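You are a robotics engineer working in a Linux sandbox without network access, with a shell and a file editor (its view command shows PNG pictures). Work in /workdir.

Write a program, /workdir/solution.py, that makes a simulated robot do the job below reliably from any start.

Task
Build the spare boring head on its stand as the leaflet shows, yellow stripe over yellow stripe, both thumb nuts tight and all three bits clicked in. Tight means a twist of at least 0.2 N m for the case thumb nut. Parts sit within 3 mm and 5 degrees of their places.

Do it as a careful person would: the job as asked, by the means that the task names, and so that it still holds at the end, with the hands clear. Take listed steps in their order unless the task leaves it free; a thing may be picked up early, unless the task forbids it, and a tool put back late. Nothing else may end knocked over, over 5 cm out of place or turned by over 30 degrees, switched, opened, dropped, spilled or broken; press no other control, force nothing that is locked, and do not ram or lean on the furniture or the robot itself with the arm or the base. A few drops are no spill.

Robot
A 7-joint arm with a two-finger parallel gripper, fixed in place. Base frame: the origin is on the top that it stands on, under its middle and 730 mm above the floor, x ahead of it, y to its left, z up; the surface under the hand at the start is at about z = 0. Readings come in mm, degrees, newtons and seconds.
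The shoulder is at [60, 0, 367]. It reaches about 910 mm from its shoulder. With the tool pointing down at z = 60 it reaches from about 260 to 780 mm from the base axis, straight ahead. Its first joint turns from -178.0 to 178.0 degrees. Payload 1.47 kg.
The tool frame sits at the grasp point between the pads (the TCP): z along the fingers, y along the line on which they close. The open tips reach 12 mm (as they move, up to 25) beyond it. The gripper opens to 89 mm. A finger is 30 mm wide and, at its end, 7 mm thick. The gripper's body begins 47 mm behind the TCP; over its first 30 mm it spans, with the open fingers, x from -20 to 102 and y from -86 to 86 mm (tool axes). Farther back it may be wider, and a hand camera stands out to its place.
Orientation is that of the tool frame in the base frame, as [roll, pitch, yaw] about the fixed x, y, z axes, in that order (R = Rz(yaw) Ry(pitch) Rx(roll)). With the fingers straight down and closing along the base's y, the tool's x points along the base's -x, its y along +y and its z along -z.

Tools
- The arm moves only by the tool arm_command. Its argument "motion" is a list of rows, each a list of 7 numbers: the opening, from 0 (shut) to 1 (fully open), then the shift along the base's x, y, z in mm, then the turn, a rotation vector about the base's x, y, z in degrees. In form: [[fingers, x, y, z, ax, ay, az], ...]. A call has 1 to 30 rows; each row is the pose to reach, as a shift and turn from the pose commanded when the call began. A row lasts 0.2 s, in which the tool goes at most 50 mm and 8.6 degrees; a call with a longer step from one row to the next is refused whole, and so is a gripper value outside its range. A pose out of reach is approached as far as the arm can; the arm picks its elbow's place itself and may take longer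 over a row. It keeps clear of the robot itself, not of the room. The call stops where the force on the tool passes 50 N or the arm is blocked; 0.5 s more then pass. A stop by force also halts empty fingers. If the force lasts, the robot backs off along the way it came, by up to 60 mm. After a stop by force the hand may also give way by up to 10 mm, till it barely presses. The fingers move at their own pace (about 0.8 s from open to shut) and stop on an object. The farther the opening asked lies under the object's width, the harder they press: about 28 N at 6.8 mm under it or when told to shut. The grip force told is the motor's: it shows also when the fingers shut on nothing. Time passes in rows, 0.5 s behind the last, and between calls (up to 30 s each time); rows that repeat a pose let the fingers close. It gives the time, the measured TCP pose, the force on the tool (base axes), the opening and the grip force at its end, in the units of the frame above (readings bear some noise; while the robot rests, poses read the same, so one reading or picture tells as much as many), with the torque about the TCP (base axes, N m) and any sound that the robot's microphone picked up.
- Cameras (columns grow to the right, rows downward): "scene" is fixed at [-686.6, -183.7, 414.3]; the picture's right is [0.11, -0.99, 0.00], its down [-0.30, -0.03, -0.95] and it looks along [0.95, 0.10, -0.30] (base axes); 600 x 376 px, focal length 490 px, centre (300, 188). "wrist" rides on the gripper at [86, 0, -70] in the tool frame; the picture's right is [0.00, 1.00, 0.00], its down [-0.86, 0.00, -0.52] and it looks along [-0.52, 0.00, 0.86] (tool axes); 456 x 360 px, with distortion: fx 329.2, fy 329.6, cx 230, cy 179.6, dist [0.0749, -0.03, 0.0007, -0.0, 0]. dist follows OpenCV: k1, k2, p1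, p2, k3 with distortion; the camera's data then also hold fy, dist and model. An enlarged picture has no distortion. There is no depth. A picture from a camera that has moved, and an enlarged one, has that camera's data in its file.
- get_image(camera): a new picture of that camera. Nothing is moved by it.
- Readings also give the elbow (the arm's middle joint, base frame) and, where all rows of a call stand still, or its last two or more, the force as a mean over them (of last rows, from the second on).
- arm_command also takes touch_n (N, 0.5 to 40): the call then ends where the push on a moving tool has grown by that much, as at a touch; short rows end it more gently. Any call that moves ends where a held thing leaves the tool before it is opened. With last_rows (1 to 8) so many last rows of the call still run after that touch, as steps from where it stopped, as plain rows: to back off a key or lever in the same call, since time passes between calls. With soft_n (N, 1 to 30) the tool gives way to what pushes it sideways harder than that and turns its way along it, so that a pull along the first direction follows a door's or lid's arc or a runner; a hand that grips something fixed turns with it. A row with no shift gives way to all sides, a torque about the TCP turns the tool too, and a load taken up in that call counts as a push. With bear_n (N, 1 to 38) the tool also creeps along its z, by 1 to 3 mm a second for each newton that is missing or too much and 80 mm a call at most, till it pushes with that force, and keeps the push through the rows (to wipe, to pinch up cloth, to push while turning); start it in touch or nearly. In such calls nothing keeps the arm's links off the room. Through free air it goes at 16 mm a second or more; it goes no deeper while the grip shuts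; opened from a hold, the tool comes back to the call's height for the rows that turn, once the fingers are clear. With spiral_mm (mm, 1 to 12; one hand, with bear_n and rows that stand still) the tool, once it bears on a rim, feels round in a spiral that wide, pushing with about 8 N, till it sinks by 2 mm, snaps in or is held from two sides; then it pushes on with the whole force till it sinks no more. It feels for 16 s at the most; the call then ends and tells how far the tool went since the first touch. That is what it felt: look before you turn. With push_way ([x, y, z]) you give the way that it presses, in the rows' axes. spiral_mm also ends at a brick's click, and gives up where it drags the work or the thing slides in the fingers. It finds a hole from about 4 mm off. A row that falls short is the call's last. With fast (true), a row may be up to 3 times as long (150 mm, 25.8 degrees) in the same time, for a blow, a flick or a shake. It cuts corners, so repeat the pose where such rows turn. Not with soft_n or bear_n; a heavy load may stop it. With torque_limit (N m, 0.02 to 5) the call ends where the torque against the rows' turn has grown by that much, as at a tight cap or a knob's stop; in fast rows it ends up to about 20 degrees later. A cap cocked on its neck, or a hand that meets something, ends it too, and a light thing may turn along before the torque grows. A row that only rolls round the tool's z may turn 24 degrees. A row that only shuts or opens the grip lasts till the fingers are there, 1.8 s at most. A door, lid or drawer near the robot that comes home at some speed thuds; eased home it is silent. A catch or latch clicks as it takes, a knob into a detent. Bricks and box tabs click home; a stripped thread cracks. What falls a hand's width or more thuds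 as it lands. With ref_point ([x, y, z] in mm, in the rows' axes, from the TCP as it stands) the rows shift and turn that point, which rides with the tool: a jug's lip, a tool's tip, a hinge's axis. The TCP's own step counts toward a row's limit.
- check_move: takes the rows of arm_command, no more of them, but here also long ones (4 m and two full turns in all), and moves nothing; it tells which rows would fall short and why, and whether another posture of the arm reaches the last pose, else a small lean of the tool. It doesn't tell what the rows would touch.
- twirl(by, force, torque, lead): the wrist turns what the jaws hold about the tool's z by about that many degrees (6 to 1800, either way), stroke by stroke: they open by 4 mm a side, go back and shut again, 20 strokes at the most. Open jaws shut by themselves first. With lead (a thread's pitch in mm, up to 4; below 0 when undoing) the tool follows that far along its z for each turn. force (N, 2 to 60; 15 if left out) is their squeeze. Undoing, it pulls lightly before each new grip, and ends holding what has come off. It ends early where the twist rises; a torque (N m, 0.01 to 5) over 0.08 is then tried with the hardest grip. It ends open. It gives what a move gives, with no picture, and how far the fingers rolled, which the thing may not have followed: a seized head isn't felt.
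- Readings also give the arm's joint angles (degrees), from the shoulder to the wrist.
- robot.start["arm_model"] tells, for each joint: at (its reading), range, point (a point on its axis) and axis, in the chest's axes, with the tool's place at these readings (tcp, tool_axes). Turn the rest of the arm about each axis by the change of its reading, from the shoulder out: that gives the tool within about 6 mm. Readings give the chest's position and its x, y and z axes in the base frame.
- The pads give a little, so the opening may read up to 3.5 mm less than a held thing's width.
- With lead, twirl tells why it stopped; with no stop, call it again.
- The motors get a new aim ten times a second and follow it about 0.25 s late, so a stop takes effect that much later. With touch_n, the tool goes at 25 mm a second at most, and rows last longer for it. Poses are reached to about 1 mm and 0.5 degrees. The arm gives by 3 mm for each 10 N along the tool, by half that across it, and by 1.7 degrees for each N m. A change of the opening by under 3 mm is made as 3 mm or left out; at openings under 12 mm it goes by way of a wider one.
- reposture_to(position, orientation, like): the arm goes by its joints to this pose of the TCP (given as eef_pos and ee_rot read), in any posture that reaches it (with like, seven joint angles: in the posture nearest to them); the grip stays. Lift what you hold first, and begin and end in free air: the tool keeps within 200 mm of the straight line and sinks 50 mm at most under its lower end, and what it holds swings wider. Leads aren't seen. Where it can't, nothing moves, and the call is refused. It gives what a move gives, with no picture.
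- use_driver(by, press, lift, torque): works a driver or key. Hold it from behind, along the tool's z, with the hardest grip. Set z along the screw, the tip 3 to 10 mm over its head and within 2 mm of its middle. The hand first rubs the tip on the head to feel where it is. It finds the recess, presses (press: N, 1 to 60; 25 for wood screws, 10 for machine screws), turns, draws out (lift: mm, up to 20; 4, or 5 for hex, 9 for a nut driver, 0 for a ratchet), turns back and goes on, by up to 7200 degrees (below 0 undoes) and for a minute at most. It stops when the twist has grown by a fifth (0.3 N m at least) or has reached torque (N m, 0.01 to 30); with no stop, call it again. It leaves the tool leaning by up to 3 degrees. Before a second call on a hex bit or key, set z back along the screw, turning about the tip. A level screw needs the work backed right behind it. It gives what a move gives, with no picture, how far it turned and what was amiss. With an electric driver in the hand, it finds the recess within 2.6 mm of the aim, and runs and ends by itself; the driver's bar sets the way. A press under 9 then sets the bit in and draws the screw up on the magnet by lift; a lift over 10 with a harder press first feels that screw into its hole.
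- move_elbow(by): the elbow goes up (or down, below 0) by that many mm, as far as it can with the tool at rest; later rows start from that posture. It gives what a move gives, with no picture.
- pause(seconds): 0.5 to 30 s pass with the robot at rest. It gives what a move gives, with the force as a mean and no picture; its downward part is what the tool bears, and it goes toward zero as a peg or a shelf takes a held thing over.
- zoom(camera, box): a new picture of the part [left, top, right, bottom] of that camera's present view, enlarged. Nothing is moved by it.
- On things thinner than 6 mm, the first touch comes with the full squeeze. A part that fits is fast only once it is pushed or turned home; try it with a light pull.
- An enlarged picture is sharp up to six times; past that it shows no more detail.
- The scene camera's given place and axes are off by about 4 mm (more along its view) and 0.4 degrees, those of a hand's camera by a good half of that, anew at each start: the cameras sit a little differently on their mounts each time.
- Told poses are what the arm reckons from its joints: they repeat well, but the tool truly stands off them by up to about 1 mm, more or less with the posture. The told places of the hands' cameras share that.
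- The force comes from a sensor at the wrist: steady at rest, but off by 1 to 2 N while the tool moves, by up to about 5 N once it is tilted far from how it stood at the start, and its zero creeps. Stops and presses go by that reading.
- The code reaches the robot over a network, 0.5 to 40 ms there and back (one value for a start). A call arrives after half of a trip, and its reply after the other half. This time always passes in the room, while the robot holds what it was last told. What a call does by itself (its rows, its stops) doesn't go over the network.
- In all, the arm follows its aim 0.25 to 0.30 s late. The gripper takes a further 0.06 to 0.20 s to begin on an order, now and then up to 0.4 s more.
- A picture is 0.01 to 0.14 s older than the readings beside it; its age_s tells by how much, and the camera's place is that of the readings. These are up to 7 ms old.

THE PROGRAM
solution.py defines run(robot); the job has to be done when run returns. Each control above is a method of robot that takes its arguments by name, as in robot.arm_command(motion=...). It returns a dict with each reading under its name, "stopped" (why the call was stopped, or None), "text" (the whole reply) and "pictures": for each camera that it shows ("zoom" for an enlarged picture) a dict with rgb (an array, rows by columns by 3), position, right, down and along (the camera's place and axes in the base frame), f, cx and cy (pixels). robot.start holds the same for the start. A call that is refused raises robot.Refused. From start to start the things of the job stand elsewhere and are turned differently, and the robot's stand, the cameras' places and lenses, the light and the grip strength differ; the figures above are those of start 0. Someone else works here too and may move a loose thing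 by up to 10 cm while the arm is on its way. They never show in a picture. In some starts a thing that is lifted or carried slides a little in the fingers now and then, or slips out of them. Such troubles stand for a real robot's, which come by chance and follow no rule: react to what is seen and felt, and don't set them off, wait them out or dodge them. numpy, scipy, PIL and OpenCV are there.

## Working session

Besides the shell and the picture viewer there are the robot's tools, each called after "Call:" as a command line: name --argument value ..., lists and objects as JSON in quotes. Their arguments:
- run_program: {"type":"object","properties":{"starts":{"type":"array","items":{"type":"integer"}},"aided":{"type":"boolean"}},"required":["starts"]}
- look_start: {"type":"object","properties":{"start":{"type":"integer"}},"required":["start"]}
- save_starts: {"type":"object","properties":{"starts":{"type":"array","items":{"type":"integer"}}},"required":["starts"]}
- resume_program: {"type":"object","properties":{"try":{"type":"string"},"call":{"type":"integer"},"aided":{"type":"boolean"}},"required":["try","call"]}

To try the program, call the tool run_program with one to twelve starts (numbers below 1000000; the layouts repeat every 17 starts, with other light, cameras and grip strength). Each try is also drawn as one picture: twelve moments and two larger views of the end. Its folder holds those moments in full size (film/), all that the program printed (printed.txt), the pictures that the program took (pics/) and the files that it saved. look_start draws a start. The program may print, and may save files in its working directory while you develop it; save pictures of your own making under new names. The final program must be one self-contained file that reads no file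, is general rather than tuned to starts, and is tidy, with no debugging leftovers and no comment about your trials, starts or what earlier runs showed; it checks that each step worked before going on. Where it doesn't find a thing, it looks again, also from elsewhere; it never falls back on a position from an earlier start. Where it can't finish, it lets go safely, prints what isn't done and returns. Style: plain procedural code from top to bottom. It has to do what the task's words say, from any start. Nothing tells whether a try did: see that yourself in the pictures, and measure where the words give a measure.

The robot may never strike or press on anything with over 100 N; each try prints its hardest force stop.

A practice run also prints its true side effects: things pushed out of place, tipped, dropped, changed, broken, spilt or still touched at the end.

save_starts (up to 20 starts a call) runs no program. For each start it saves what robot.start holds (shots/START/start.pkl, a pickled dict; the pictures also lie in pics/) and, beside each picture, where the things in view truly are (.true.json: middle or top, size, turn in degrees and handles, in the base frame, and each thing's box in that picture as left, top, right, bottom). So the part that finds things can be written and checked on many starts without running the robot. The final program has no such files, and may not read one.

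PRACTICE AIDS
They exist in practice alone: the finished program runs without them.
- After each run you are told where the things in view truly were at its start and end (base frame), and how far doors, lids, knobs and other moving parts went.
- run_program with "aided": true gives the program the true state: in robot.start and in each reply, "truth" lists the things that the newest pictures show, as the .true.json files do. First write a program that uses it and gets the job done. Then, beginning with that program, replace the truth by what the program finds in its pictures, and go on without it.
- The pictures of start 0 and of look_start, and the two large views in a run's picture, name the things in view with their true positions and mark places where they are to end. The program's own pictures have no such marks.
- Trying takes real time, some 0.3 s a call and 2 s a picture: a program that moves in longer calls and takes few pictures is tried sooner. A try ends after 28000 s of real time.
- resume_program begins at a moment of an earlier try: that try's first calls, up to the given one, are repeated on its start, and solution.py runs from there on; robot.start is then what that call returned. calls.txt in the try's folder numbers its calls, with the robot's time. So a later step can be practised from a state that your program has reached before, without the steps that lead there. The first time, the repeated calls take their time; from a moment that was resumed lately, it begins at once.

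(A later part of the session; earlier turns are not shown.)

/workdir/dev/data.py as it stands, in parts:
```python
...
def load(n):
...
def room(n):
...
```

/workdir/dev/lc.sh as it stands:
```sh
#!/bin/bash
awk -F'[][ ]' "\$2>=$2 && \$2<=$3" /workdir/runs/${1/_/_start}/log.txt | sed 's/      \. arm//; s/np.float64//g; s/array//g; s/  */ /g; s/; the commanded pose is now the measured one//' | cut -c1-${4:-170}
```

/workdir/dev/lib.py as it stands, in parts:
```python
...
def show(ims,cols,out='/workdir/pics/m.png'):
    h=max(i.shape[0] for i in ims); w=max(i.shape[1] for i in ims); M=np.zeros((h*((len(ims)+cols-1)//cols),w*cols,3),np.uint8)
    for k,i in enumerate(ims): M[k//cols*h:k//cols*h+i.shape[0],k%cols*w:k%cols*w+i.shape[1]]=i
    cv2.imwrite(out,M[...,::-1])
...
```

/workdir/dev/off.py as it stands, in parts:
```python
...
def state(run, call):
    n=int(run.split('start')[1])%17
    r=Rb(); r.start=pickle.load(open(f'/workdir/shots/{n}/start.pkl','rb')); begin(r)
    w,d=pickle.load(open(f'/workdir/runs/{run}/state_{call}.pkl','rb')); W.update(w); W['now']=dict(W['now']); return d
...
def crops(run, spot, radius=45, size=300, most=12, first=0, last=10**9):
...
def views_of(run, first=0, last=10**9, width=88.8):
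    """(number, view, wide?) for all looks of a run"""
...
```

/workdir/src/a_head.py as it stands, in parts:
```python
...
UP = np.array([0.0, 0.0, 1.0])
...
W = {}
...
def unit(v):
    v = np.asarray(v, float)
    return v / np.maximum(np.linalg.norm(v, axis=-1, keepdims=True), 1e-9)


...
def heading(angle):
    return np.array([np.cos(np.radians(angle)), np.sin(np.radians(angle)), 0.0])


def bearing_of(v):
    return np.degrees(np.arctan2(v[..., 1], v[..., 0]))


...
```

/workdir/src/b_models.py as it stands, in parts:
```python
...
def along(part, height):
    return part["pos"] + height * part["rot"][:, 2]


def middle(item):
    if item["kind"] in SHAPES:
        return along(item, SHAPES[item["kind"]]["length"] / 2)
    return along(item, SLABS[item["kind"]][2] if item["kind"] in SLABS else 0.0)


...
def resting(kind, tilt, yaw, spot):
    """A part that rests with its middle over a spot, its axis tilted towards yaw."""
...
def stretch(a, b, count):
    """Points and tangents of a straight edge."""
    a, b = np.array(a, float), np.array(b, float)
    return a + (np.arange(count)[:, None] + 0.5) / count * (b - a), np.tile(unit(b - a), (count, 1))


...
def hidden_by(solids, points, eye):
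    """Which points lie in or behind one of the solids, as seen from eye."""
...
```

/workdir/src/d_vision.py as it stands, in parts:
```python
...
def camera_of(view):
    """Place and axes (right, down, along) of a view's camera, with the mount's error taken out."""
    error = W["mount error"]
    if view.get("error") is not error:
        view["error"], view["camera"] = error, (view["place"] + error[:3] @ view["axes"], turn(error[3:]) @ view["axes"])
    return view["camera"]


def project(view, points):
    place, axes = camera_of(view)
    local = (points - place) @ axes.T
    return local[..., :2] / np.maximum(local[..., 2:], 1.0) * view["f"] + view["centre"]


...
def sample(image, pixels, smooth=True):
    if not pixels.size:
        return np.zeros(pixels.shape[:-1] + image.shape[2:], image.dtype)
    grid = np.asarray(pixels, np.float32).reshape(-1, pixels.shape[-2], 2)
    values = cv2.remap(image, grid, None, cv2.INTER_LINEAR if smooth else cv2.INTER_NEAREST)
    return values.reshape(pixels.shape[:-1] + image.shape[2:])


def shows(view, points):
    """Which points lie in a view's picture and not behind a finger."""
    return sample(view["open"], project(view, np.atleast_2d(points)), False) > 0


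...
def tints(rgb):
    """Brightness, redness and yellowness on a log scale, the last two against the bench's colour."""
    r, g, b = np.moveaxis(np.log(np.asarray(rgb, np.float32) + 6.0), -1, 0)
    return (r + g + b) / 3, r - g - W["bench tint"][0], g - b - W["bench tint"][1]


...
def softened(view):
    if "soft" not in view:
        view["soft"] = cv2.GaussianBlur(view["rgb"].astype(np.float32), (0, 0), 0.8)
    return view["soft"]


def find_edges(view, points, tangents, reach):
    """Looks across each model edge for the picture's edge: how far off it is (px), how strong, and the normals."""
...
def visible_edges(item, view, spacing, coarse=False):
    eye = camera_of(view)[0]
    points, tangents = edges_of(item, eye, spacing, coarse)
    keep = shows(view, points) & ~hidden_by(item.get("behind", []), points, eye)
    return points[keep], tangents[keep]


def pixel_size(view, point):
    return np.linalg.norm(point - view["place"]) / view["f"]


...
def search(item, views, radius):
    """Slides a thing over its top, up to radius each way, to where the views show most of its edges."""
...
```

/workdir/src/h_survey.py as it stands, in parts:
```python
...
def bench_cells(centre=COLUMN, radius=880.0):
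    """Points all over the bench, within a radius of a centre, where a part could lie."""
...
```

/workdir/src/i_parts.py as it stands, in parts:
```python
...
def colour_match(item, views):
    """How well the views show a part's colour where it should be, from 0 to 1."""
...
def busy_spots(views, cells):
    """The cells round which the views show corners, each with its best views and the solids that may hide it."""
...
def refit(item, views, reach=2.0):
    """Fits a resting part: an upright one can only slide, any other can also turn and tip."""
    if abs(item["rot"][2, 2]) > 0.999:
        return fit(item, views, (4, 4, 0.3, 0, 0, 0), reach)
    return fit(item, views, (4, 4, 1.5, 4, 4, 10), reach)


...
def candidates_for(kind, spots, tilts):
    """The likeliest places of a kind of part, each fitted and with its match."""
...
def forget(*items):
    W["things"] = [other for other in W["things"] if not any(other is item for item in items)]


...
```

```bash
cd /workdir && cat dev/lib.py dev/data.py dev/lg.sh; ls runs/042_start9 | head -30; dev/lg.sh 042_9 170 | head -60
```

```text
import pickle,sys,time,glob,json
exec(''.join(open(f).read() for f in sorted(glob.glob('/workdir/src/*.py'))))
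np.set_printoptions(suppress=True,precision=2,linewidth=170)
def draw(view,items,sc=1.0,col=(0,255,0)):
    im=cv2.resize(view['rgb'],None,fx=sc,fy=sc,interpolation=cv2.INTER_CUBIC).copy()
    for it in items:
        P,_=visible_edges(it,view,max(0.7,3*pixel_size(view,middle(it))/sc))
        for u in (project(view,P)+.5)*sc-.5: im[int(np.clip(round(u[1]),0,im.shape[0]-1)),int(np.clip(round(u[0]),0,im.shape[1]-1))]=col
    return im
def show(ims,cols,out='/workdir/pics/m.png'):
    h=max(i.shape[0] for i in ims); w=max(i.shape[1] for i in ims); M=np.zeros((h*((len(ims)+cols-1)//cols),w*cols,3),np.uint8)
    for k,i in enumerate(ims): M[k//cols*h:k//cols*h+i.shape[0],k%cols*w:k%cols*w+i.shape[1]]=i
    cv2.imwrite(out,M[...,::-1])
def loadpic(f,width=88.8):
    d=json.load(open(f[:-4]+'.json')); return make_view(cv2.imread(f)[...,::-1].copy(),d,d['f'],[d['cx'],d['cy']],width)
def yaw_of(it): return round(float(bearing_of(it['rot'][:,0])),1)
W['mount error']=np.zeros(6)
exec(open('/workdir/dev/lib.py').read())
NAMES={'bronze bush':'bush','side spindle':'side spindle','drive spindle':'drive spindle','needle bearing':'bearing','dowel pin':'pin','gear case':'case','case thumb nut':'nut','dowel drill':'drill','hinge cup bit':'cup bit'}
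class Rb: pass
def unpack(d):
    return dict({k:d[k] for k in ('place','axes','f','centre')},rgb=cv2.imdecode(d['png'],1),open=cv2.imdecode(d['open'],0))
def load(n):
    D=pickle.load(open(glob.glob(f'/workdir/runs/02[678]_start{102+n}/survey.pkl')[0],'rb'))
    r=Rb(); r.start=D['start']; begin(r)
    T=list(D['truth'])+list(D['start'].get('truth',[]))
    for f in glob.glob(f'/workdir/shots/{n}/pics/*.true.json'): T+=json.load(open(f))['things']
    truth=[]
    for t in T:
        if not any(t['name']==u['name'] and np.linalg.norm(np.subtract(t['centre'],u['centre']))<4 for u in truth): truth.append(t)
    for t in truth: t['kind']=NAMES.get(t['name'],t['name'])
    views=[unpack(v) for v in D['views']]
    return views[:D['n']],views[D['n']:],truth
import os
def room(n):
    hub,sv,truth=load(n); f=f'/tmp/room{n}.pkl'
    if not os.path.exists(f):
        for k in range(0,len(hub),9):
            views=hub[k:k+9]; st=W['stand']=find_stand(views); L=st and find_leaflet(views)
            if L: break
        W['things']=[st,L]; find_walls(views); e0=W['mount error']; m0=st['match']
        refine_room(views+sv)
        print(n,len(hub),len(sv),W['mount error'],round(m0,2),len(W['walls']),[(t['kind'][:3],t['pos'][:2].round().tolist(),yaw_of(t),round(float(t['match']),2)) for t in W['things']])
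        pickle.dump({k:W[k] for k in ('stand','things','walls','bench','bench tint','mount error')},open(f,'wb'))
    W.update(pickle.load(open(f,'rb')))
    return sv,truth
def true_item(t):
    k=t['kind']; L=SHAPES[k]['length']; best=[]
    if 'tilt' not in t: t['tilt']=0
    for yaw in (range(0,360,10) if 3<t['tilt']<177 else [0]):
        rot=about_z(yaw)@turn([0,t['tilt'],0]); best.append(thing(k,np.array(t['centre'])-rot[:,2]*L/2,rot))
    return best
#!/bin/bash
grep -v '      \.' /workdir/runs/${1/_/_start}/log.txt | grep -v -E "take True|carry True|work_down True|look \(|STATE" | sed 's/np.float64//g; s/array//g; s/  */ /g; s/true-est//g' | cut -c1-${2:-150}
calls.txt
film
film.png
hold_244.pkl
log.txt
pics
printed.txt
solution.py
state_233.pkl
state_268.pkl
v0244_hold.jpg
v0268_height.jpg
[87 55s] REFUSED reposture_to it found no way there; nothing moved
[89 58s] REFUSED reposture_to it found no way there; nothing moved
[91 59s] REFUSED reposture_to it found no way there; nothing moved
[91 59s] travel FAILED [ 254.4 -110.8 165. ]
[91 59s] calibrate True
[179 147s] inspect True
[186 154s] inspect True
[191 160s] inspect True
[196 165s] inspect True
[201 169s] inspect True
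[207 176s] inspect True
[212 183s] inspect True
[217 189s] inspect True
[223 201s] inspect True
[228 208s] inspect True
[233 212s] inspect True
[233 212s] BENCH [ 2.1 0.7 -1.2 -0.3 -0.3 -0.1] stand [ 253.2 -111.3 0. ] 45.43 0.8 None 16 [('bus', (0.59)), ('cup', (0.58)), ('pin', (0.44))]
[233 212s] plan ('pin', ([323.2, 210. , 14.1]), 0, ([ 0., 23., 4., 6.]), True, (5.4))
[244 232s] hold True 0.66 1 fit-nom [-0. 0. 0.5] 0.0 NOM  [0. 0.1 0.2] tilt 1 vs 0.1 NOW  [0. 0.1 0.2] tilt 1 vs 0.1
[268 260s] height -0.5 0.68 SEAT  [ 0.1 -0.9 0. ] tilt 0 vs 0.0
[268 260s] FILLED pin
[268 260s] plan ('pin', ([206.7, -85.2, 22.4]), 47, ([ 0. , 23. , -11.5, 6. ]), True, (23.1))
[272 288s] take False
[272 288s] plan ('pin', ([199.1, -78.8, 22.5]), 49, ([ 0. , 23. , -11.5, 6. ]), True, (16.7))
[275 296s] take False
[275 296s] plan ('pin', ([190.4, -90. , 22.4]), 48, ([ 0. , 23. , -11.5, 6. ]), True, (15.0))
[289 321s] inspect True
[331 351s] inspect True
[331 351s] look_for True
[331 351s] take False
[331 351s] plan ('pin', ([241.5, -49.7, 22.3]), 43, ([ 0. , 23. , -11.5, 6. ]), True, (15.3))
[334 366s] look None
[341 375s] inspect True
[341 375s] look_for True
[341 375s] take False
[341 375s] plan ('pin', ([209.2, -80.8, 24.8]), 19, ([-15. , 14. , 13. , -4.8]), True, (21.1))
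[344 386s] take False
[344 386s] plan ('pin', ([214.7, -92.3, 24.9]), 19, ([-15. , 14. , 14. , 0.5]), True, (24.2))
[347 416s] take False
[347 416s] plan None
[347 416s] FAILED pin
[348 448s] END
```

```bash
cd /workdir && cat > dev/t15.py <<'E'
exec(open('/workdir/dev/off.py').read())
state('042_start9',233)
ims=crops('042_start9',[354,-50,14],40,300,8,0,230)+crops('042_start9',[207,-85,20],40,300,4,0,230)
show(ims,4)
E
python3 dev/t15.py
```

```text
(no output)
```

View /workdir/pics/m.png

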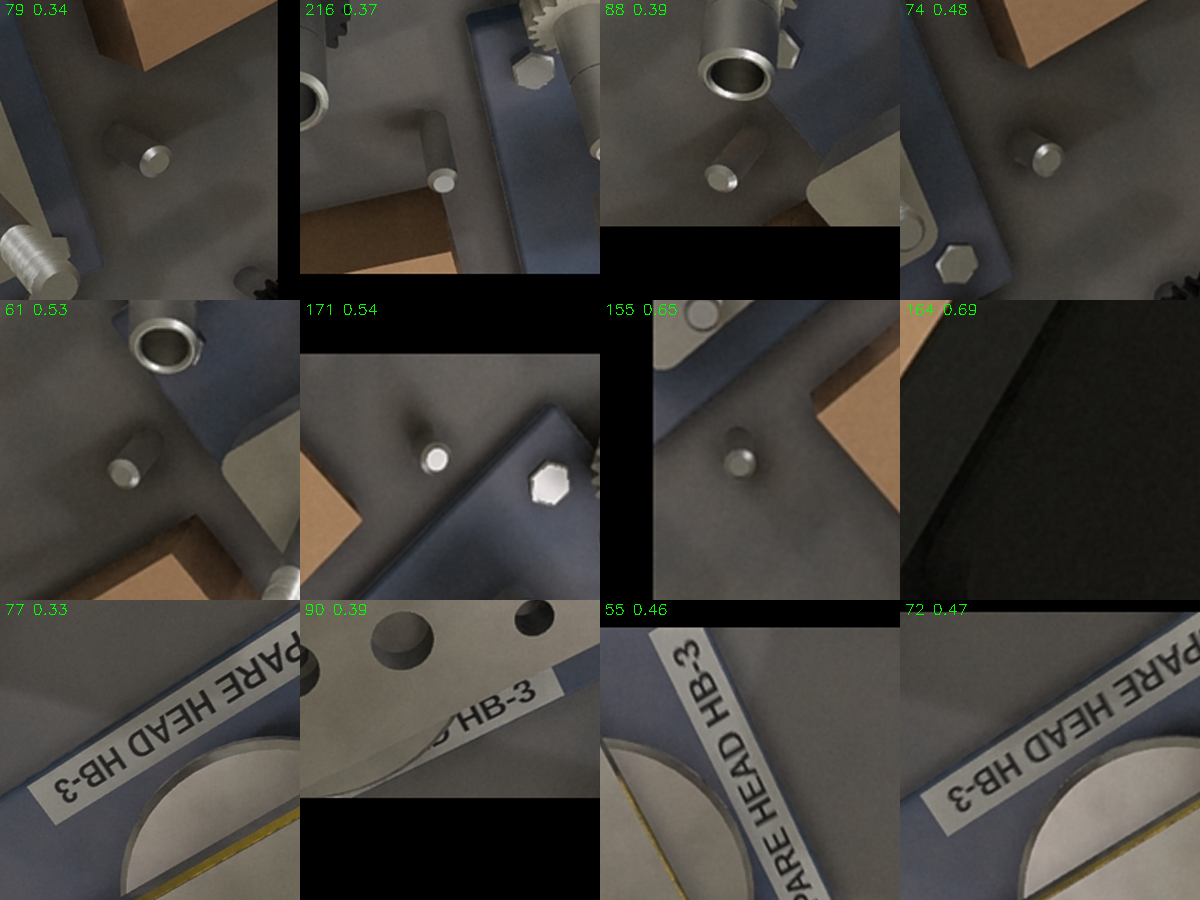

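```bash
cd /workdir && cat > dev/t15.py <<'E'
exec(open('/workdir/dev/off.py').read())
state('042_start9',233)
V=views_of('042_start9',0,232); print([(k,w) for k,v,w in V])
wide=[v for k,v,w in V if w]; print(len(wide))
false=[t for t in W['things'] if t['kind']=='pin' and t['match']<.5]; forget(*false)
for name,views in (('survey',wide[15:]),('all',wide)):
    cells=bench_cells(); sp=busy_spots(views,cells); print(name,len(sp),[s[0].round() for s in sp if np.linalg.norm(s[0]-[354,-50,14])<30])
    c=candidates_for('pin',sp,[0.0])
    print([(middle(i).round().tolist(),round(float(i['match']),2)) for i in sorted(c,key=lambda i:-i['match'])])
    t=resting('pin',0,0,[354,-50,0])
    for v in views:
        if shows(v,middle(t))[0]:
            f=refit(t,[v]); print('  ',round(pixel_size(v,middle(t)),2),round(f['match'],2),round(search(f,[v],1.5)['match'],2),round(colour_match(f,[v]),2),f['pos'])
E
python3 dev/t15.py
```

```text
[(2, True), (7, True), (13, True), (18, True), (23, True), (29, True), (34, True), (39, True), (45, True), (53, True), (61, True), (67, True), (72, True), (77, True), (83, True), (88, True), (104, True), (109, True), (114, True), (120, True), (125, True), (131, True), (136, True), (141, True), (147, True), (152, True), (158, True), (163, True), (169, True), (174, True), (180, True), (185, True), (193, False), (197, False), (202, False), (205, False), (208, False), (210, False), (213, False), (216, False), (219, False), (221, False), (226, False), (228, False), (231, False)]
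32
survey 157 [array([346., -66.,  14.]), array([368., -66.,  14.]), array([346., -44.,  14.]), array([368., -44.,  14.])]
[([354.0, -49.0, 14.0], 0.52), ([208.0, -83.0, 24.0], 0.4), ([244.0, -46.0, 24.0], 0.36), ([232.0, -57.0, 24.0], 0.35), ([359.0, -46.0, 14.0], 0.32), ([246.0, -47.0, 24.0], 0.29), ([359.0, -55.0, 14.0], 0.28), ([217.0, -75.0, 24.0], 0.27), ([-8.0, -141.0, 14.0], 0.22), ([312.0, -55.0, 70.0], 0.21), ([146.0, -251.0, 14.0], 0.21), ([-61.0, -225.0, 14.0], 0.16)]
   0.42 0.77 0.6 1.0 [353.67 -49.14   0.01]
   1.11 0.52 0.37 1.0 [354.28 -50.41  -0.  ]
   0.72 0.82 0.64 1.0 [354.16 -51.52  -0.01]
   0.64 0.62 0.52 1.0 [353.55 -48.78  -0.  ]
   0.59 0.68 0.44 1.0 [354.9  -49.11  -0.  ]
   0.76 0.75 0.52 1.0 [355.56 -48.57  -0.  ]
   1.06 0.37 0.29 0.74 [355.47 -50.16   0.01]
all 146 [array([346., -66.,  14.]), array([346., -44.,  14.]), array([368., -44.,  14.])]
[([354.0, -49.0, 14.0], 0.73), ([215.0, -77.0, 24.0], 0.34), ([304.0, -55.0, 70.0], 0.32), ([245.0, -47.0, 24.0], 0.29), ([196.0, -96.0, 24.0], 0.29), ([361.0, -50.0, 14.0], 0.28), ([38.0, -164.0, 14.0], 0.28), ([226.0, -62.0, 24.0], 0.26), ([188.0, -99.0, 24.0], 0.25), ([208.0, -74.0, 24.0], 0.24), ([229.0, -56.0, 24.0], 0.23), ([-8.0, -141.0, 14.0], 0.22)]
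   0.81 0.63 0.58 1.0 [354.53 -49.43  -0.  ]
   0.82 0.62 0.56 1.0 [354.17 -49.2   -0.  ]
   0.81 0.62 0.41 1.0 [354.79 -48.53  -0.  ]
   0.8 0.57 0.41 1.0 [355.22 -48.79  -0.  ]
   0.78 0.51 0.58 1.0 [353.55 -49.49   0.  ]
   0.79 0.64 0.6 1.0 [354.82 -49.83   0.  ]
   0.8 0.72 0.57 1.0 [354.36 -49.4   -0.  ]
   0.58 0.79 0.56 1.0 [353.73 -49.58  -0.  ]
   0.56 0.78 0.6 1.0 [353.68 -49.3    0.  ]
   0.53 0.72 0.55 1.0 [353.75 -48.96   0.  ]
   0.39 0.71 0.58 1.0 [353.49 -49.04   0.01]
   0.42 0.77 0.6 1.0 [353.67 -49.14   0.01]
   1.11 0.52 0.37 1.0 [354.28 -50.41  -0.  ]
   0.72 0.82 0.64 1.0 [354.16 -51.52  -0.01]
   0.64 0.62 0.52 1.0 [353.55 -48.78  -0.  ]
   0.59 0.68 0.44 1.0 [354.9  -49.11  -0.  ]
   0.76 0.75 0.52 1.0 [355.56 -48.57  -0.  ]
   1.06 0.37 0.29 0.74 [355.47 -50.16   0.01]
```

```bash
cd /workdir && cat > dev/t16.py <<'E'
exec(open('/workdir/dev/data.py').read())
def roughness(item, views):
    steps = []
    for view in views:
        eye = camera_of(view)[0]
        facing = bearing_of((eye - item["pos"]) @ item["rot"])
        lines = np.array([stretch(4 * heading(facing + a) + 3 * UP, 4 * heading(facing + a) + 24 * UP, 12)[0] for a in (-35, 0, 35)])
        points = item["pos"] + lines @ item["rot"].T
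        seen = shows(view, points) & ~hidden_by(item.get("behind", []), points, eye)
        bright = tints(sample(softened(view), project(view, points)))[0]
        steps += list(np.abs(np.diff(bright, axis=1))[seen[:, 1:] & seen[:, :-1]])
    return np.mean(steps) if steps else 0.0
for n in map(int,sys.argv[1:]):
    sv,truth=room(n); base=list(W['things']); allt=pickle.load(open(f'/tmp/things{n}.pkl','rb'))
    W['things']=[t for t in allt if t['kind']!='pin']
    sp=busy_spots(sv,bench_cells()); T=[t for t in truth if t['kind']=='pin']; out=[]
    for tilts in ([0.0],[90.0]):
        for c in candidates_for('pin',sp,tilts):
            views=min(sp,key=lambda s:np.linalg.norm((s[0]-middle(c))[:2]))[1]
            real=any(np.linalg.norm(middle(c)-t['centre'])<3 for t in T); near=any(np.linalg.norm(middle(c)-t['centre'])<25 for t in T)
            if real or (c['match']>.3 and not near): out.append(('T' if real else 'f',int(tilts[0]),round(float(c['match']),2),round(float(roughness(c,views)),3)))
    print(n,' '.join('%s%d:%.2f/%.3f'%o for o in sorted(out,key=lambda o:-o[2])[:9]),flush=True)
E
(python3 dev/t16.py 0 1 2 3 4 5 6 7 8 > /tmp/a.txt &  python3 dev/t16.py 9 10 11 12 13 14 15 16 > /tmp/b.txt; wait); cat /tmp/a.txt /tmp/b.txt
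```

```text
0 T0:0.68/0.048 T0:0.67/0.048 T90:0.47/0.024 f90:0.41/0.126 T90:0.41/0.021 f90:0.39/0.017 f90:0.38/0.160 f90:0.37/0.111 f0:0.35/0.058
1 T0:0.58/0.020 T0:0.58/0.020 T0:0.49/0.027 T0:0.48/0.027 f90:0.47/0.017 f90:0.43/0.017 f90:0.41/0.047 f90:0.40/0.020 f90:0.38/0.015
2 T0:0.55/0.023 T0:0.53/0.024 T0:0.50/0.024 T0:0.46/0.033 f90:0.40/0.178 f90:0.39/0.100 f90:0.38/0.026 f90:0.34/0.122 f90:0.33/0.099
3 T0:0.72/0.026 T0:0.71/0.026 T0:0.68/0.027 T0:0.66/0.026 f90:0.40/0.013 f90:0.37/0.271 f0:0.35/0.160 f90:0.35/0.016 f90:0.35/0.014
4 T0:0.74/0.031 T0:0.68/0.017 f90:0.52/0.087 f90:0.51/0.151 f90:0.51/0.018 f90:0.48/0.158 f90:0.42/0.033 f90:0.40/0.008 f0:0.37/0.122
5 T0:0.76/0.021 T0:0.76/0.034 T0:0.76/0.021 f90:0.54/0.007 f90:0.48/0.157 f90:0.48/0.076 f90:0.46/0.153 f90:0.45/0.145 f90:0.44/0.016
6 T0:0.66/0.020 T0:0.53/0.026 f0:0.43/0.017 f90:0.41/0.046 f90:0.40/0.029 f90:0.39/0.098 f90:0.38/0.139 f90:0.38/0.030 f90:0.38/0.109
7 T0:0.70/0.033 T0:0.70/0.032 T0:0.70/0.032 T0:0.70/0.032 T0:0.62/0.027 f90:0.53/0.106 f0:0.49/0.113 f90:0.45/0.010 f90:0.44/0.013
8 T0:0.69/0.020 T0:0.69/0.020 T0:0.68/0.023 f90:0.43/0.176 f90:0.42/0.146 f90:0.42/0.149 f90:0.41/0.147 f90:0.41/0.158 f90:0.40/0.211
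9 T0:0.65/0.022 T0:0.64/0.022 T0:0.62/0.029 T0:0.62/0.029 f90:0.43/0.023 f90:0.42/0.209 f90:0.42/0.013 f90:0.41/0.013 f90:0.41/0.026
10 T0:0.61/0.026 T0:0.57/0.026 f90:0.41/0.160 f90:0.39/0.149 f90:0.37/0.174 f90:0.37/0.024 f90:0.36/0.021 f90:0.36/0.019 f0:0.35/0.052
11 T0:0.72/0.016 T0:0.71/0.016 T0:0.71/0.016 f90:0.40/0.049 f90:0.37/0.056 f0:0.36/0.083 f90:0.35/0.185 f90:0.35/0.236 f0:0.33/0.164
12 T90:0.47/0.026 f90:0.45/0.040 f90:0.43/0.024 f90:0.39/0.021 f0:0.38/0.114 f90:0.38/0.028 f0:0.37/0.127 f90:0.36/0.018 f90:0.36/0.308
13 T0:0.74/0.029 T0:0.64/0.019 f90:0.43/0.225 f90:0.39/0.013 f90:0.39/0.010 f90:0.39/0.163 f90:0.38/0.028 f90:0.38/0.015 f90:0.37/0.017
14 T0:0.64/0.020 T0:0.59/0.018 f90:0.39/0.008 f0:0.38/0.051 f90:0.38/0.110 f90:0.37/0.053 f90:0.37/0.107 f90:0.37/0.015 f0:0.36/0.028
15 T0:0.77/0.024 T0:0.74/0.024 T0:0.68/0.021 f90:0.47/0.238 f90:0.44/0.032 f90:0.42/0.031 f0:0.40/0.030 f0:0.39/0.077 f90:0.39/0.022
16 T0:0.67/0.035 T0:0.64/0.028 f90:0.43/0.015 f90:0.41/0.137 f90:0.40/0.031 f90:0.39/0.030 f90:0.39/0.030 f0:0.37/0.025 f90:0.37/0.018
```

```bash
cd /workdir && python3 - <<'E'
s=open('dev/t16.py').read()
s=s[:s.index('for n in map')]+'''
def groups(item, views):
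    found, total = np.zeros(4), np.zeros(4)
    for view in views:
        size = pixel_size(view, middle(item))
        points, tangents = visible_edges(item, view, max(0.7, 2 * size))
        if len(points):
            span = max(1.3, 0.45 / size)
            offset, strength, normals = find_edges(view, points, tangents, span)
            ends = project(view, np.array([item['pos'], along(item, 28)])); axis = unit(ends[1]-ends[0])
            rel = project(view, points) - ends.mean(0)
            across = np.abs(normals @ axis) > 0.7
            flank = np.abs(tangents @ item['rot'][:, 2]) > .9
            for k, g in enumerate([flank & (rel @ (axis[::-1]*[1,-1]) > 0), flank & (rel @ (axis[::-1]*[1,-1]) <= 0), across & ((points-middle(item)) @ item['rot'][:,2] < 0), across & ((points-middle(item)) @ item['rot'][:,2] > 0)]):
                found[k] += (strength * np.exp(-(offset / span) ** 2))[g].sum(); total[k] += g.sum()
    return found / np.maximum(total, 1)
if __name__=='__main__' and len(sys.argv)>1:
  for n in map(int,sys.argv[1:]):
    sv,truth=room(n); base=list(W['things']); allt=pickle.load(open(f'/tmp/things{n}.pkl','rb'))
    W['things']=[t for t in allt if t['kind']!='pin']
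    sp=busy_spots(sv,bench_cells()); T=[t for t in truth if t['kind']=='pin']; out=[]
    for tilts in ([0.0],[90.0]):
        for c in candidates_for('pin',sp,tilts):
            views=min(sp,key=lambda s:np.linalg.norm((s[0]-middle(c))[:2]))[1]
            real=any(np.linalg.norm(middle(c)-t['centre'])<3 for t in T); near=any(np.linalg.norm(middle(c)-t['centre'])<25 for t in T)
            if real or (c['match']>.38 and not near and roughness(c,views)<.07): out.append(('T' if real else 'f',int(tilts[0]),round(float(c['match']),2),str((groups(c,views)*100).astype(int))))
    print(n,' '.join('%s%d:%.2f%s'%o for o in sorted(out,key=lambda o:-o[2])[:7]),flush=True)
'''
open('dev/t16.py','w').write(s)
E
(python3 dev/t16.py 0 1 2 4 5 6  > /tmp/a.txt &  python3 dev/t16.py 7 9 12 15 16 > /tmp/b.txt; wait); cat /tmp/a.txt /tmp/b.txt
```

```text
0 T0:0.68[53 62 77 75] T0:0.67[52 63 78 72] T90:0.47[58 70 56 45] T90:0.41[83 33 48 39] f90:0.39[97 27 14 35]
1 T0:0.58[63 42 63 55] T0:0.58[63 44 54 48] T0:0.49[38 32 64 50] T0:0.48[39 32 63 50] f90:0.47[ 0 98 20 48] f90:0.43[ 0 97 12 43] f90:0.41[52 43 57 31]
2 T0:0.55[70 45 52 48] T0:0.53[71 43 52 48] T0:0.50[71 42 51 47] T0:0.46[32 56 51 59] f90:0.38[75 33 26 36]
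4 T0:0.74[76 67 88 74] T0:0.68[74 39 89 71] f90:0.51[82  0  2 40] f90:0.42[95 21 35 53] f90:0.40[ 4 94 34 26]
5 T0:0.76[82 81 75 76] T0:0.76[70 79 75 83] T0:0.76[82 81 74 75] f90:0.54[86  0 15 19] f90:0.44[93 39 13 32] f90:0.44[94 36 12 32] f90:0.42[99 63 49 20]
6 T0:0.66[73 58 83 62] T0:0.53[55 59 49 49] f0:0.43[48 54 32 41] f90:0.41[44 82 53 26] f90:0.40[61 42 49 39] f90:0.38[92 29 46 26]
7 T0:0.70[65 70 81 68] T0:0.70[63 67 81 68] T0:0.70[63 67 81 68] T0:0.70[63 67 82 68] T0:0.62[52 57 77 64] f90:0.45[36 92 27 20] f90:0.44[45 91 27 13]
9 T0:0.65[56 54 81 69] T0:0.64[56 54 81 69] T0:0.62[55 61 73 62] T0:0.62[55 61 73 62] f90:0.43[96 47 19 44] f90:0.42[96 54 18 27] f90:0.41[96 53 17 26]
12 T90:0.47[67 56 51 56] f90:0.45[75  0 52 27] f90:0.43[59 74 51 20] f90:0.39[10 96 53  9] f90:0.38[50 73 31 28] T90:0.33[43 33 53 40]
15 T0:0.77[78 76 73 80] T0:0.74[79 75 75 82] T0:0.68[62 68 83 72] f90:0.44[79 56 32 51] f90:0.42[76 54 36 42] f0:0.40[82 48 40 25] f90:0.39[97 27 34 38]
16 T0:0.67[58 64 84 68] T0:0.64[82 58 52 68] f90:0.43[73 97 21 27] f90:0.40[27 94 49 24] f90:0.39[27 80 54 31] f90:0.39[28 79 53 31]
```

```bash
cd /workdir && grep -v '      \.' runs/042_start12/log.txt | grep -v -E "inspect|STATE" | sed 's/np.float64//g; s/array//g; s/  */ /g' | cut -c1-170 | head -70; grep -h -B1 "look (" runs/042_start0/log.txt | grep -v '      \.' | head -5;  grep -h "look (" runs/04*/log.txt | grep -v -E "tilt [01] vs" | sed 's/np.float64//g; s/array//g; s/  */ /g' | cut -c1-150
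```

```text
[85 44s] calibrate True
[86 46s] travel FAILED [-268.4 88. 325. ]
[202 188s] BENCH [-0.6 0.1 0.3 -0.1 0.2 0. ] stand [258. 398.5 0. ] 89.68 0.78 None 16 [('bea', (0.6)), ('bea', (0.6)), ('bea', (0.57)), ('bus', (0.57)), ('pin', (0.49))]
[202 188s] plan ('pin', ([211.2, 509.2, 9.6]), 64, ([-95. , 14. , 20. , 4.2]), False, (22.5))
[205 204s] look ((0.88), ([ 0.4, -0.9, 0.5]), 'true-est [ 0.3 1.6 -1. ] tilt 64 vs 63.7')
[211 214s] take True
[214 218s] hold True 0.7 1 fit-nom [ 0. -0. -1.4] 0.2 NOM true-est [ 2. -0.3 0.2] tilt 90 vs 89.9 NOW true-est [ 1.9 -0.3 1.6] tilt 90 vs 90.2
[216 221s] carry True
[220 227s] plan ('pin', ([395., 0., 4.]), 90, ([-50., 14., -5., -4.]), True, (20.7))
[223 236s] REFUSED reposture_to it found no way there; nothing moved
[225 238s] REFUSED reposture_to it found no way there; nothing moved
[227 240s] REFUSED reposture_to it found no way there; nothing moved
[227 240s] travel FAILED [335.3 0. 82.9]
[227 240s] take False
[227 240s] plan ('pin', ([395., 0., 4.]), 90, ([-85., 14., 0., 2.]), False, (12.5))
[230 252s] look ((0.47), ([ 4.8, 7.1, -0.1]), 'true-est [-2.8 -4.1 0.1] tilt 90 vs 92.1')
[230 252s] take False
[230 252s] plan ('pin', ([399.8, 7.1, 3.9]), 92, ([-90. , 14. , -3. , 2.8]), False, (13.0))
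[233 264s] look None
[264 288s] look_for True
[264 288s] take False
[264 288s] plan ('pin', ([396.7, 4.2, 3.7]), 90, ([90. , 14. , 0. , 2.8]), False, (13.3))
[267 302s] look ((0.84), ([-0.1, -1.6, 0.4]), 'true-est [ 0.4 0.5 -0.1] tilt 90 vs 90.8')
[273 312s] take True
[275 316s] hold True 0.74 1 fit-nom [ 0. -0.1 0.7] 0.4 NOM true-est [ 0.5 -0. 0.1] tilt 90 vs 90.2 NOW true-est [ 0.5 -0. 0.1] tilt 90 vs 90.2
[277 319s] carry True
[281 324s] plan ('pin', ([500., 0., 4.]), 90, ([-40. , 14. , -6. , -5.5]), True, (19.1))
[285 346s] look ((0.62), ([ 1.3, -0.1, 0.3]), 'true-est [-0.3 0.1 -0.3] tilt 90 vs 89.1')
[291 356s] take True
[294 361s] hold True 0.76 1 fit-nom [ 0.1 0. -0.6] 0.2 NOM true-est [ 1.8 0.6 -1. ] tilt 178 vs 0.3 NOW true-est [ 1.8 0.6 -1. ] tilt 178 vs 0.3
[296 364s] carry True
[304 389s] work_down True
[312 396s] height None 0.45 SEAT true-est [-4.3 0.6 8. ] tilt 161 vs 0.0
[312 396s] plan ('nut', ([210.5, 537.6, 8.9]), 0, ([ 0., 12., 0., 6.]), False, (3.0))
[316 415s] look ((0.78), ([-0.5, 0.9, 0. ]), 'true-est [0. 1.5 0.1] tilt 0 vs 0.0')
[322 425s] take True
[325 429s] hold True 0.64 1 fit-nom [-0. -0. -1.1] 0.2 NOM true-est [ 1.2 -0.4 -0. ] tilt 0 vs 0.1 NOW true-est [ 1.2 -0.4 -0. ] tilt 0 vs 0.1
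[327 432s] carry True
[331 437s] plan ('pin', ([229.1, 509.2, 4. ]), 89, ([270. , 14. , -11.5, 2.4]), False, (24.5))
[335 447s] look ((0.8), ([0.1, 0.5, 0.5]), 'true-est [-0.2 1.3 -0.5] tilt 90 vs 89.3')
[346 462s] look_for True
[346 462s] take False
[346 462s] plan ('bush', ([281.5, 532.4, 8.9]), 0, ([ 0. , 15.5, 0. , 4.5]), False, (3.0))
[349 496s] look ((0.86), ([-0.5, 1.3, -0.1]), 'true-est [0. 1.3 0.2] tilt 0 vs 0.0')
[355 506s] take True
[359 512s] hold True 0.77 1 fit-nom [ 0.2 -0. -0.5] 0.4 NOM true-est [ 1.6 -0. -0. ] tilt 2 vs 0.1 NOW true-est [ 1.6 -0. -0. ] tilt 2 vs 0.1
[361 515s] carry True
[365 520s] plan ('pin', ([254.8, 484.6, 67.8]), 46, ([15. , 14. , 10. , -6.2]), True, (26.3))
[369 557s] look ((0.66), ([ 4.8, -3.9, 0.1]), 'true-est [ 6.4 -31.7 -2. ] tilt 161 vs 44.8')
[369 557s] take False
[369 557s] plan ('pin', ([259.6, 480.7, 68. ]), 45, ([20. , 14. , -4. , -7.8]), True, (27.5))
[372 589s] look ((0.67), ([ 0.7, -0.5, 0.1]), 'true-est [ 5.7 -31.2 -2. ] tilt 161 vs 44.0')
[419 634s] look_for True
[419 634s] take False
[419 634s] plan ('pin', ([263.2, 484.5, 67.9]), 46, ([15. , 14. , -2. , -2.5]), True, (12.7))
[422 647s] look ((0.51), ([-0.6, -0.1, 0.1]), 'true-est [ 3.4 -35.4 -1.9] tilt 161 vs 46.4')
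[486 736s] travel FAILED [-268.4 88. 325. ]
[596 910s] travel FAILED [-268.4 88. 325. ]
[698 1089s] travel FAILED [-187.9 201.9 116.8]
[698 1089s] travel FAILED [-181.4 217.6 116.8]
[698 1089s] travel FAILED [-222.1 88.3 186.1]
[698 1089s] travel FAILED [-160.7 52.8 186.1]
[698 1089s] travel FAILED [-193.7 66.5 186.1]
[698 1089s] look_for True
[698 1089s] take False
[698 1089s] plan ('pin', ([239.2, 563.7, 4.2]), 90, ([-35., 14., -8., -4.]), True, (16.6))
[701 1098s] look ((0.85), ([ 1.8, -0.2, 0.5]), 'true-est [-1. 0.6 -0.7] tilt 90 vs 91.2')
[707 1108s] take True
[710 1113s] hold True 0.79 1 fit-nom [-0. 0. 0.4] 0.1 NOM true-est [1.2 0.6 0.1] tilt 179 vs 0.2 NOW true-est [1.2 0.6 0.1] tilt 179 vs 0.2
[712 1115s] carry True
[223 215s]   look (np.float64(0.85), array([0.1, 0. , 0. ]), 'true-est [ 0.2 -0.5  0. ] tilt 0 vs 0.0')
--
[246 254s]   look (np.float64(0.82), array([ 0.5, -0.2,  0.5]), 'true-est [-0.5 -0.3  0.2] tilt 90 vs 90.6')
--
[266 285s]   look (np.float64(0.82), array([ 0.5, -1.5,  0.1]), 'true-est [-0.1  0.7 -0.1] tilt 90 vs 91.0')
[281 300s] look ((0.81), ([0.1, 0.3, 0. ]), 'true-est [-0.8 -0.5 0.1] tilt 180 vs 180.0')
[300 330s] look ((0.86), ([-0.8, 0.6, -0.1]), 'true-est [-0. -1.7 31.1] tilt 180 vs 180.0')
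[320 360s] look ((0.89), ([ 0.4, -4.7, -0.7]), 'true-est [-1.2 0.6 0.2] tilt 90 vs 91.7')
[324 368s] look ((0.87), ([-0.5, 1.4, -0.2]), 'true-est [-0.7 -0.8 0.4] tilt 90 vs 90.9')
[807 1093s] look ((0.62), ([ 2.1, 3.1, -1.9]), 'true-est [-0.8 -2. 2.3] tilt 75 vs 75.2')
[810 1100s] look ((0.62), ([ 0.2, 0. , -0.2]), 'true-est [-1. -2.1 2.5] tilt 75 vs 75.2')
[269 327s] look ((0.85), ([-0.4, 0.1, 0.2]), 'true-est [-0.1 -0.4 0.4] tilt 90 vs 89.3')
[297 373s] look ((0.76), ([0.6, 0.1, 0.5]), 'true-est [ 0.4 -0.1 -0.5] tilt 90 vs 90.0')
[354 378s] look ((0.85), ([-0.5, -0.1, -0.8]), 'true-est [ 1.1 -0.3 1.4] tilt 90 vs 87.8')
[371 402s] look ((0.88), ([ 3.1, 0.8, -1.1]), 'true-est [-1.3 -1.9 1.6] tilt 90 vs 92.0')
[455 514s] look ((0.75), ([ 0.5, 0.6, -0.4]), 'true-est [-1.2 -1.4 0.4] tilt 98 vs 98.2')
[536 616s] look ((0.75), ([2.2, 0.8, 0.1]), 'true-est [-1.9 -1.4 0.6] tilt 98 vs 97.7')
[579 664s] look ((0.82), ([-1.3, 0.3, -1. ]), 'true-est [ 0.1 -0. -0.2] tilt 98 vs 97.9')
[901 1035s] look ((0.86), ([-0.5, 0.2, 0. ]), 'true-est [ 0.1 -0.7 0.7] tilt 2 vs 0.0')
[246 254s] look ((0.82), ([ 0.5, -0.2, 0.5]), 'true-est [-0.5 -0.3 0.2] tilt 90 vs 90.6')
[266 285s] look ((0.82), ([ 0.5, -1.5, 0.1]), 'true-est [-0.1 0.7 -0.1] tilt 90 vs 91.0')
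[424 530s] look ((0.53), ([-0.1, 0.5, 0. ]), 'true-est [0.2 0.5 0. ] tilt 97 vs 97.1')
[454 580s] look ((0.82), ([ 1.8, -0.7, -0. ]), 'true-est [-2.1 0.3 0.5] tilt 98 vs 98.5')
[918 1256s] look ((0.55), ([-0.6, -1.1, -0.2]), 'true-est [-0.5 -0. 1.4] tilt 75 vs 72.6')
[205 204s] look ((0.88), ([ 0.4, -0.9, 0.5]), 'true-est [ 0.3 1.6 -1. ] tilt 64 vs 63.7')
[230 252s] look ((0.47), ([ 4.8, 7.1, -0.1]), 'true-est [-2.8 -4.1 0.1] tilt 90 vs 92.1')
[267 302s] look ((0.84), ([-0.1, -1.6, 0.4]), 'true-est [ 0.4 0.5 -0.1] tilt 90 vs 90.8')
[285 346s] look ((0.62), ([ 1.3, -0.1, 0.3]), 'true-est [-0.3 0.1 -0.3] tilt 90 vs 89.1')
[335 447s] look ((0.8), ([0.1, 0.5, 0.5]), 'true-est [-0.2 1.3 -0.5] tilt 90 vs 89.3')
[369 557s] look ((0.66), ([ 4.8, -3.9, 0.1]), 'true-est [ 6.4 -31.7 -2. ] tilt 161 vs 44.8')
[372 589s] look ((0.67), ([ 0.7, -0.5, 0.1]), 'true-est [ 5.7 -31.2 -2. ] tilt 161 vs 44.0')
[422 647s] look ((0.51), ([-0.6, -0.1, 0.1]), 'true-est [ 3.4 -35.4 -1.9] tilt 161 vs 46.4')
[701 1098s] look ((0.85), ([ 1.8, -0.2, 0.5]), 'true-est [-1. 0.6 -0.7] tilt 90 vs 91.2')
[331 387s] look ((0.92), ([-0.3, -1.2, -0.9]), 'true-est [0.5 1.5 0.4] tilt 90 vs 90.4')
[930 1255s] look ((0.63), ([ 1.3, -0.4, -0.9]), 'true-est [-0.6 0.4 1.2] tilt 75 vs 77.0')
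[272 288s] look ((0.45), ([-7.5, 6.4, 0. ]), '')
[275 296s] look ((0.5), ([ -8.7, -11.2, -0.1]), '')
[278 303s] look ((0.59), ([ 0.5, -0.1, 0. ]), '')
[344 386s] look ((0.48), ([ 5.6, -11.5, 0.1]), '')
[347 416s] look ((0.62), ([-2.5, -5.6, -0. ]), '')
```

```bash
cd /workdir && dev/lc.sh 042_12 292 312 200; echo; dev/lc.sh 042_12 708 745 200
```

```text
[292 356s] . rep [487.3, 12.1, 355.2] F [ 0.1 0.3 -0.1] Mz -0.13 w 8.0 q [ 19 -22 0 146 -62 50 104] dq 0
[293 358s] . rep [293.9, 448.2, 119.2] F [-0.8 0.4 -0.4] Mz 0.07 w 8.0 q [49 43 2 94 30 74 34] dq 1
[294 361s] hold True 0.76 1 fit-nom [ 0.1 0. -0.6] 0.2 NOM true-est [ 1.8 0.6 -1. ] tilt 178 vs 0.3 NOW true-est [ 1.8 0.6 -1. ] tilt 178 vs 0.3
[295 361s] [294.3, 448.6, 111.1] F [-0.7 0.4 -0.2] Mz 0.07 w 8.0
[296 362s] {'touch_n': 5.0} [293.6, 448.4, 91.9] F [-0.4 0.1 -0.3] Mz 0.09 w 8.0
[296 364s] carry True
[297 364s] {'touch_n': 4.0} [294.4, 448.8, 90.0] F [0.6 0. 0. ] Mz 0.08 w 8.0 touch
[298 365s] [294.4, 448.7, 90.0] F [-0. 0.5 3.6] Mz 0.08 w 8.0
[299 366s] [294.3, 448.5, 90.0] F [0.8 0.9 7.1] Mz 0.07 w 8.0
[300 367s] [294.4, 448.9, 89.9] F [-0. -1.4 9.8] Mz 0.11 w 8.0
[301 368s] {'bear_n': 9.0, 'spiral_mm': 4.0} [285.8, 448.3, 84.7] F [0.8 0.9 8. ] Mz 0.04 w 8.0 the tool went since the first touch: [-8.8, -0.4, -5.3]
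[302 385s] [285.9, 448.3, 84.7] F [1.6 1.9 1.9] Mz 0.03 w 8.0
[303 386s] [285.9, 448.4, 84.7] F [ 1.3 -0.1 2.9] Mz 0.05 w 8.0
[304 388s] [285.9, 448.4, 84.7] F [0.5 0.1 0.7] Mz 0.04 w 8.0
[304 389s] work_down True
[305 389s] [286.1, 448.8, 85.0] F [0.2 0. 0.3] Mz 0.08 w 14.0
[306 390s] [313.9, 448.1, 120.1] F [-0. 0.3 -0.1] Mz 0.1 w 14.0
[308 391s] [314.0, 448.2, 120.0] F [ 0.1 0.4 -0.2] Mz 0.1 w 88.9
[309 393s] . rep [294.2, 472.2, 189.4] F [-0.3 -0.9 1. ] Mz 0.0 w 88.9 q [ 62 21 1 114 0 45 19] dq 1
[311 395s] . rep [326.9, 416.0, 176.3] F [-0.3 -0.4 1.6] Mz 0.01 w 88.9 q [ 54 19 -1 120 21 46 67] dq 2
[312 396s] height None 0.45 SEAT true-est [-4.3 0.6 8. ] tilt 161 vs 0.0
[312 396s] plan ('nut', ([210.5, 537.6, 8.9]), 0, ([ 0., 12., 0., 6.]), False, (3.0))

[708 1108s] . rep [294.5, 448.1, 355.5] F [ 0.1 0.6 -1.6] Mz 0.05 w 8.0 q [48 23 2 84 26 96 48] dq 3
[709 1111s] . rep [294.0, 448.1, 120.1] F [ 0.1 0.5 -1.7] Mz 0.04 w 8.0 q [50 40 2 97 28 68 35] dq 1
[710 1113s] hold True 0.79 1 fit-nom [-0. 0. 0.4] 0.1 NOM true-est [1.2 0.6 0.1] tilt 179 vs 0.2 NOW true-est [1.2 0.6 0.1] tilt 179 vs 0.2
[711 1113s] [294.6, 448.2, 111.7] F [ 0.2 0.8 -1.4] Mz 0.07 w 8.0
[712 1114s] {'touch_n': 5.0} [294.6, 448.6, 97.1] F [0. 0. 0.1] Mz 0.06 w 8.0 touch
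[712 1115s] carry True
[713 1115s] {'touch_n': 4.0} [297.2, 448.0, 94.2] F [1. 0. 1.3] Mz 0.06 w 8.0 touch
[714 1117s] [296.1, 447.3, 94.1] F [2.5 0. 3.2] Mz 0.02 w 8.0
[715 1118s] [296.7, 447.9, 93.2] F [ 2.5 -0.9 6.5] Mz 0.02 w 8.0
[716 1119s] [295.7, 446.5, 89.5] F [ 0.8 -1.9 1.7] Mz 0.07 w 8.0
[717 1120s] {'bear_n': 9.0, 'spiral_mm': 4.0} [310.8, 444.4, 39.6] F [-0.3 -0.7 1.4] Mz 0.05 w 8.0 the tool went since the first touch: [14.9, -2.3, -49.8] stopped in row 3: it sank and bears again, o
[718 1132s] [310.8, 445.4, 41.3] F [-0.3 -0.3 -0.2] Mz 0.04 w 8.0
[718 1133s] work_down True
[719 1133s] [311.0, 445.8, 41.3] F [0.4 1.6 0. ] Mz 0.03 w 13.6
[720 1134s] [338.2, 442.6, 77.4] F [-0.4 -0.1 -0.1] Mz 0.06 w 14.0
[722 1136s] [338.0, 442.7, 77.1] F [-0.3 -0.1 -0.2] Mz 0.06 w 88.5
[723 1138s] . rep [287.8, 476.9, 188.3] F [-0.5 -1.1 1.3] Mz -0.01 w 88.5 q [ 63 21 2 114 -1 45 5] dq 2
[725 1140s] . rep [333.4, 431.4, 175.8] F [-0.7 -0.4 1. ] Mz 0.0 w 88.5 q [ 53 23 0 112 18 52 55] dq 0
[726 1142s] height None 0.44 SEAT true-est [-5.3 1.6 8. ] tilt 147 vs 0.0
[726 1142s] plan None
[727 1142s] [333.4, 431.5, 175.8] F [-0.6 -0.5 1. ] Mz -0.01 w 88.5
[728 1166s] . rep [59.5, 609.8, 324.9] F [ 0. -0.6 1.4] Mz -0.03 w 88.5 q [ 99 40 -3 60 -17 92 123] dq 3
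[733 1171s] . rep [60.7, 340.1, 325.0] F [-0.7 -0.7 1.2] Mz -0.01 w 88.5 q [ 88 -25 2 142 1 64 -1] dq 2
[738 1174s] . rep [59.6, 520.2, 325.4] F [-0.2 -1.1 1.6] Mz -0.03 w 88.5 q [ 87 10 3 106 0 65 -160] dq 3
[743 1178s] . rep [59.5, 520.1, 324.4] F [-0.5 -0.9 1.3] Mz -0.01 w 88.5 q [ 92 10 -2 106 0 65 0] dq 2
```

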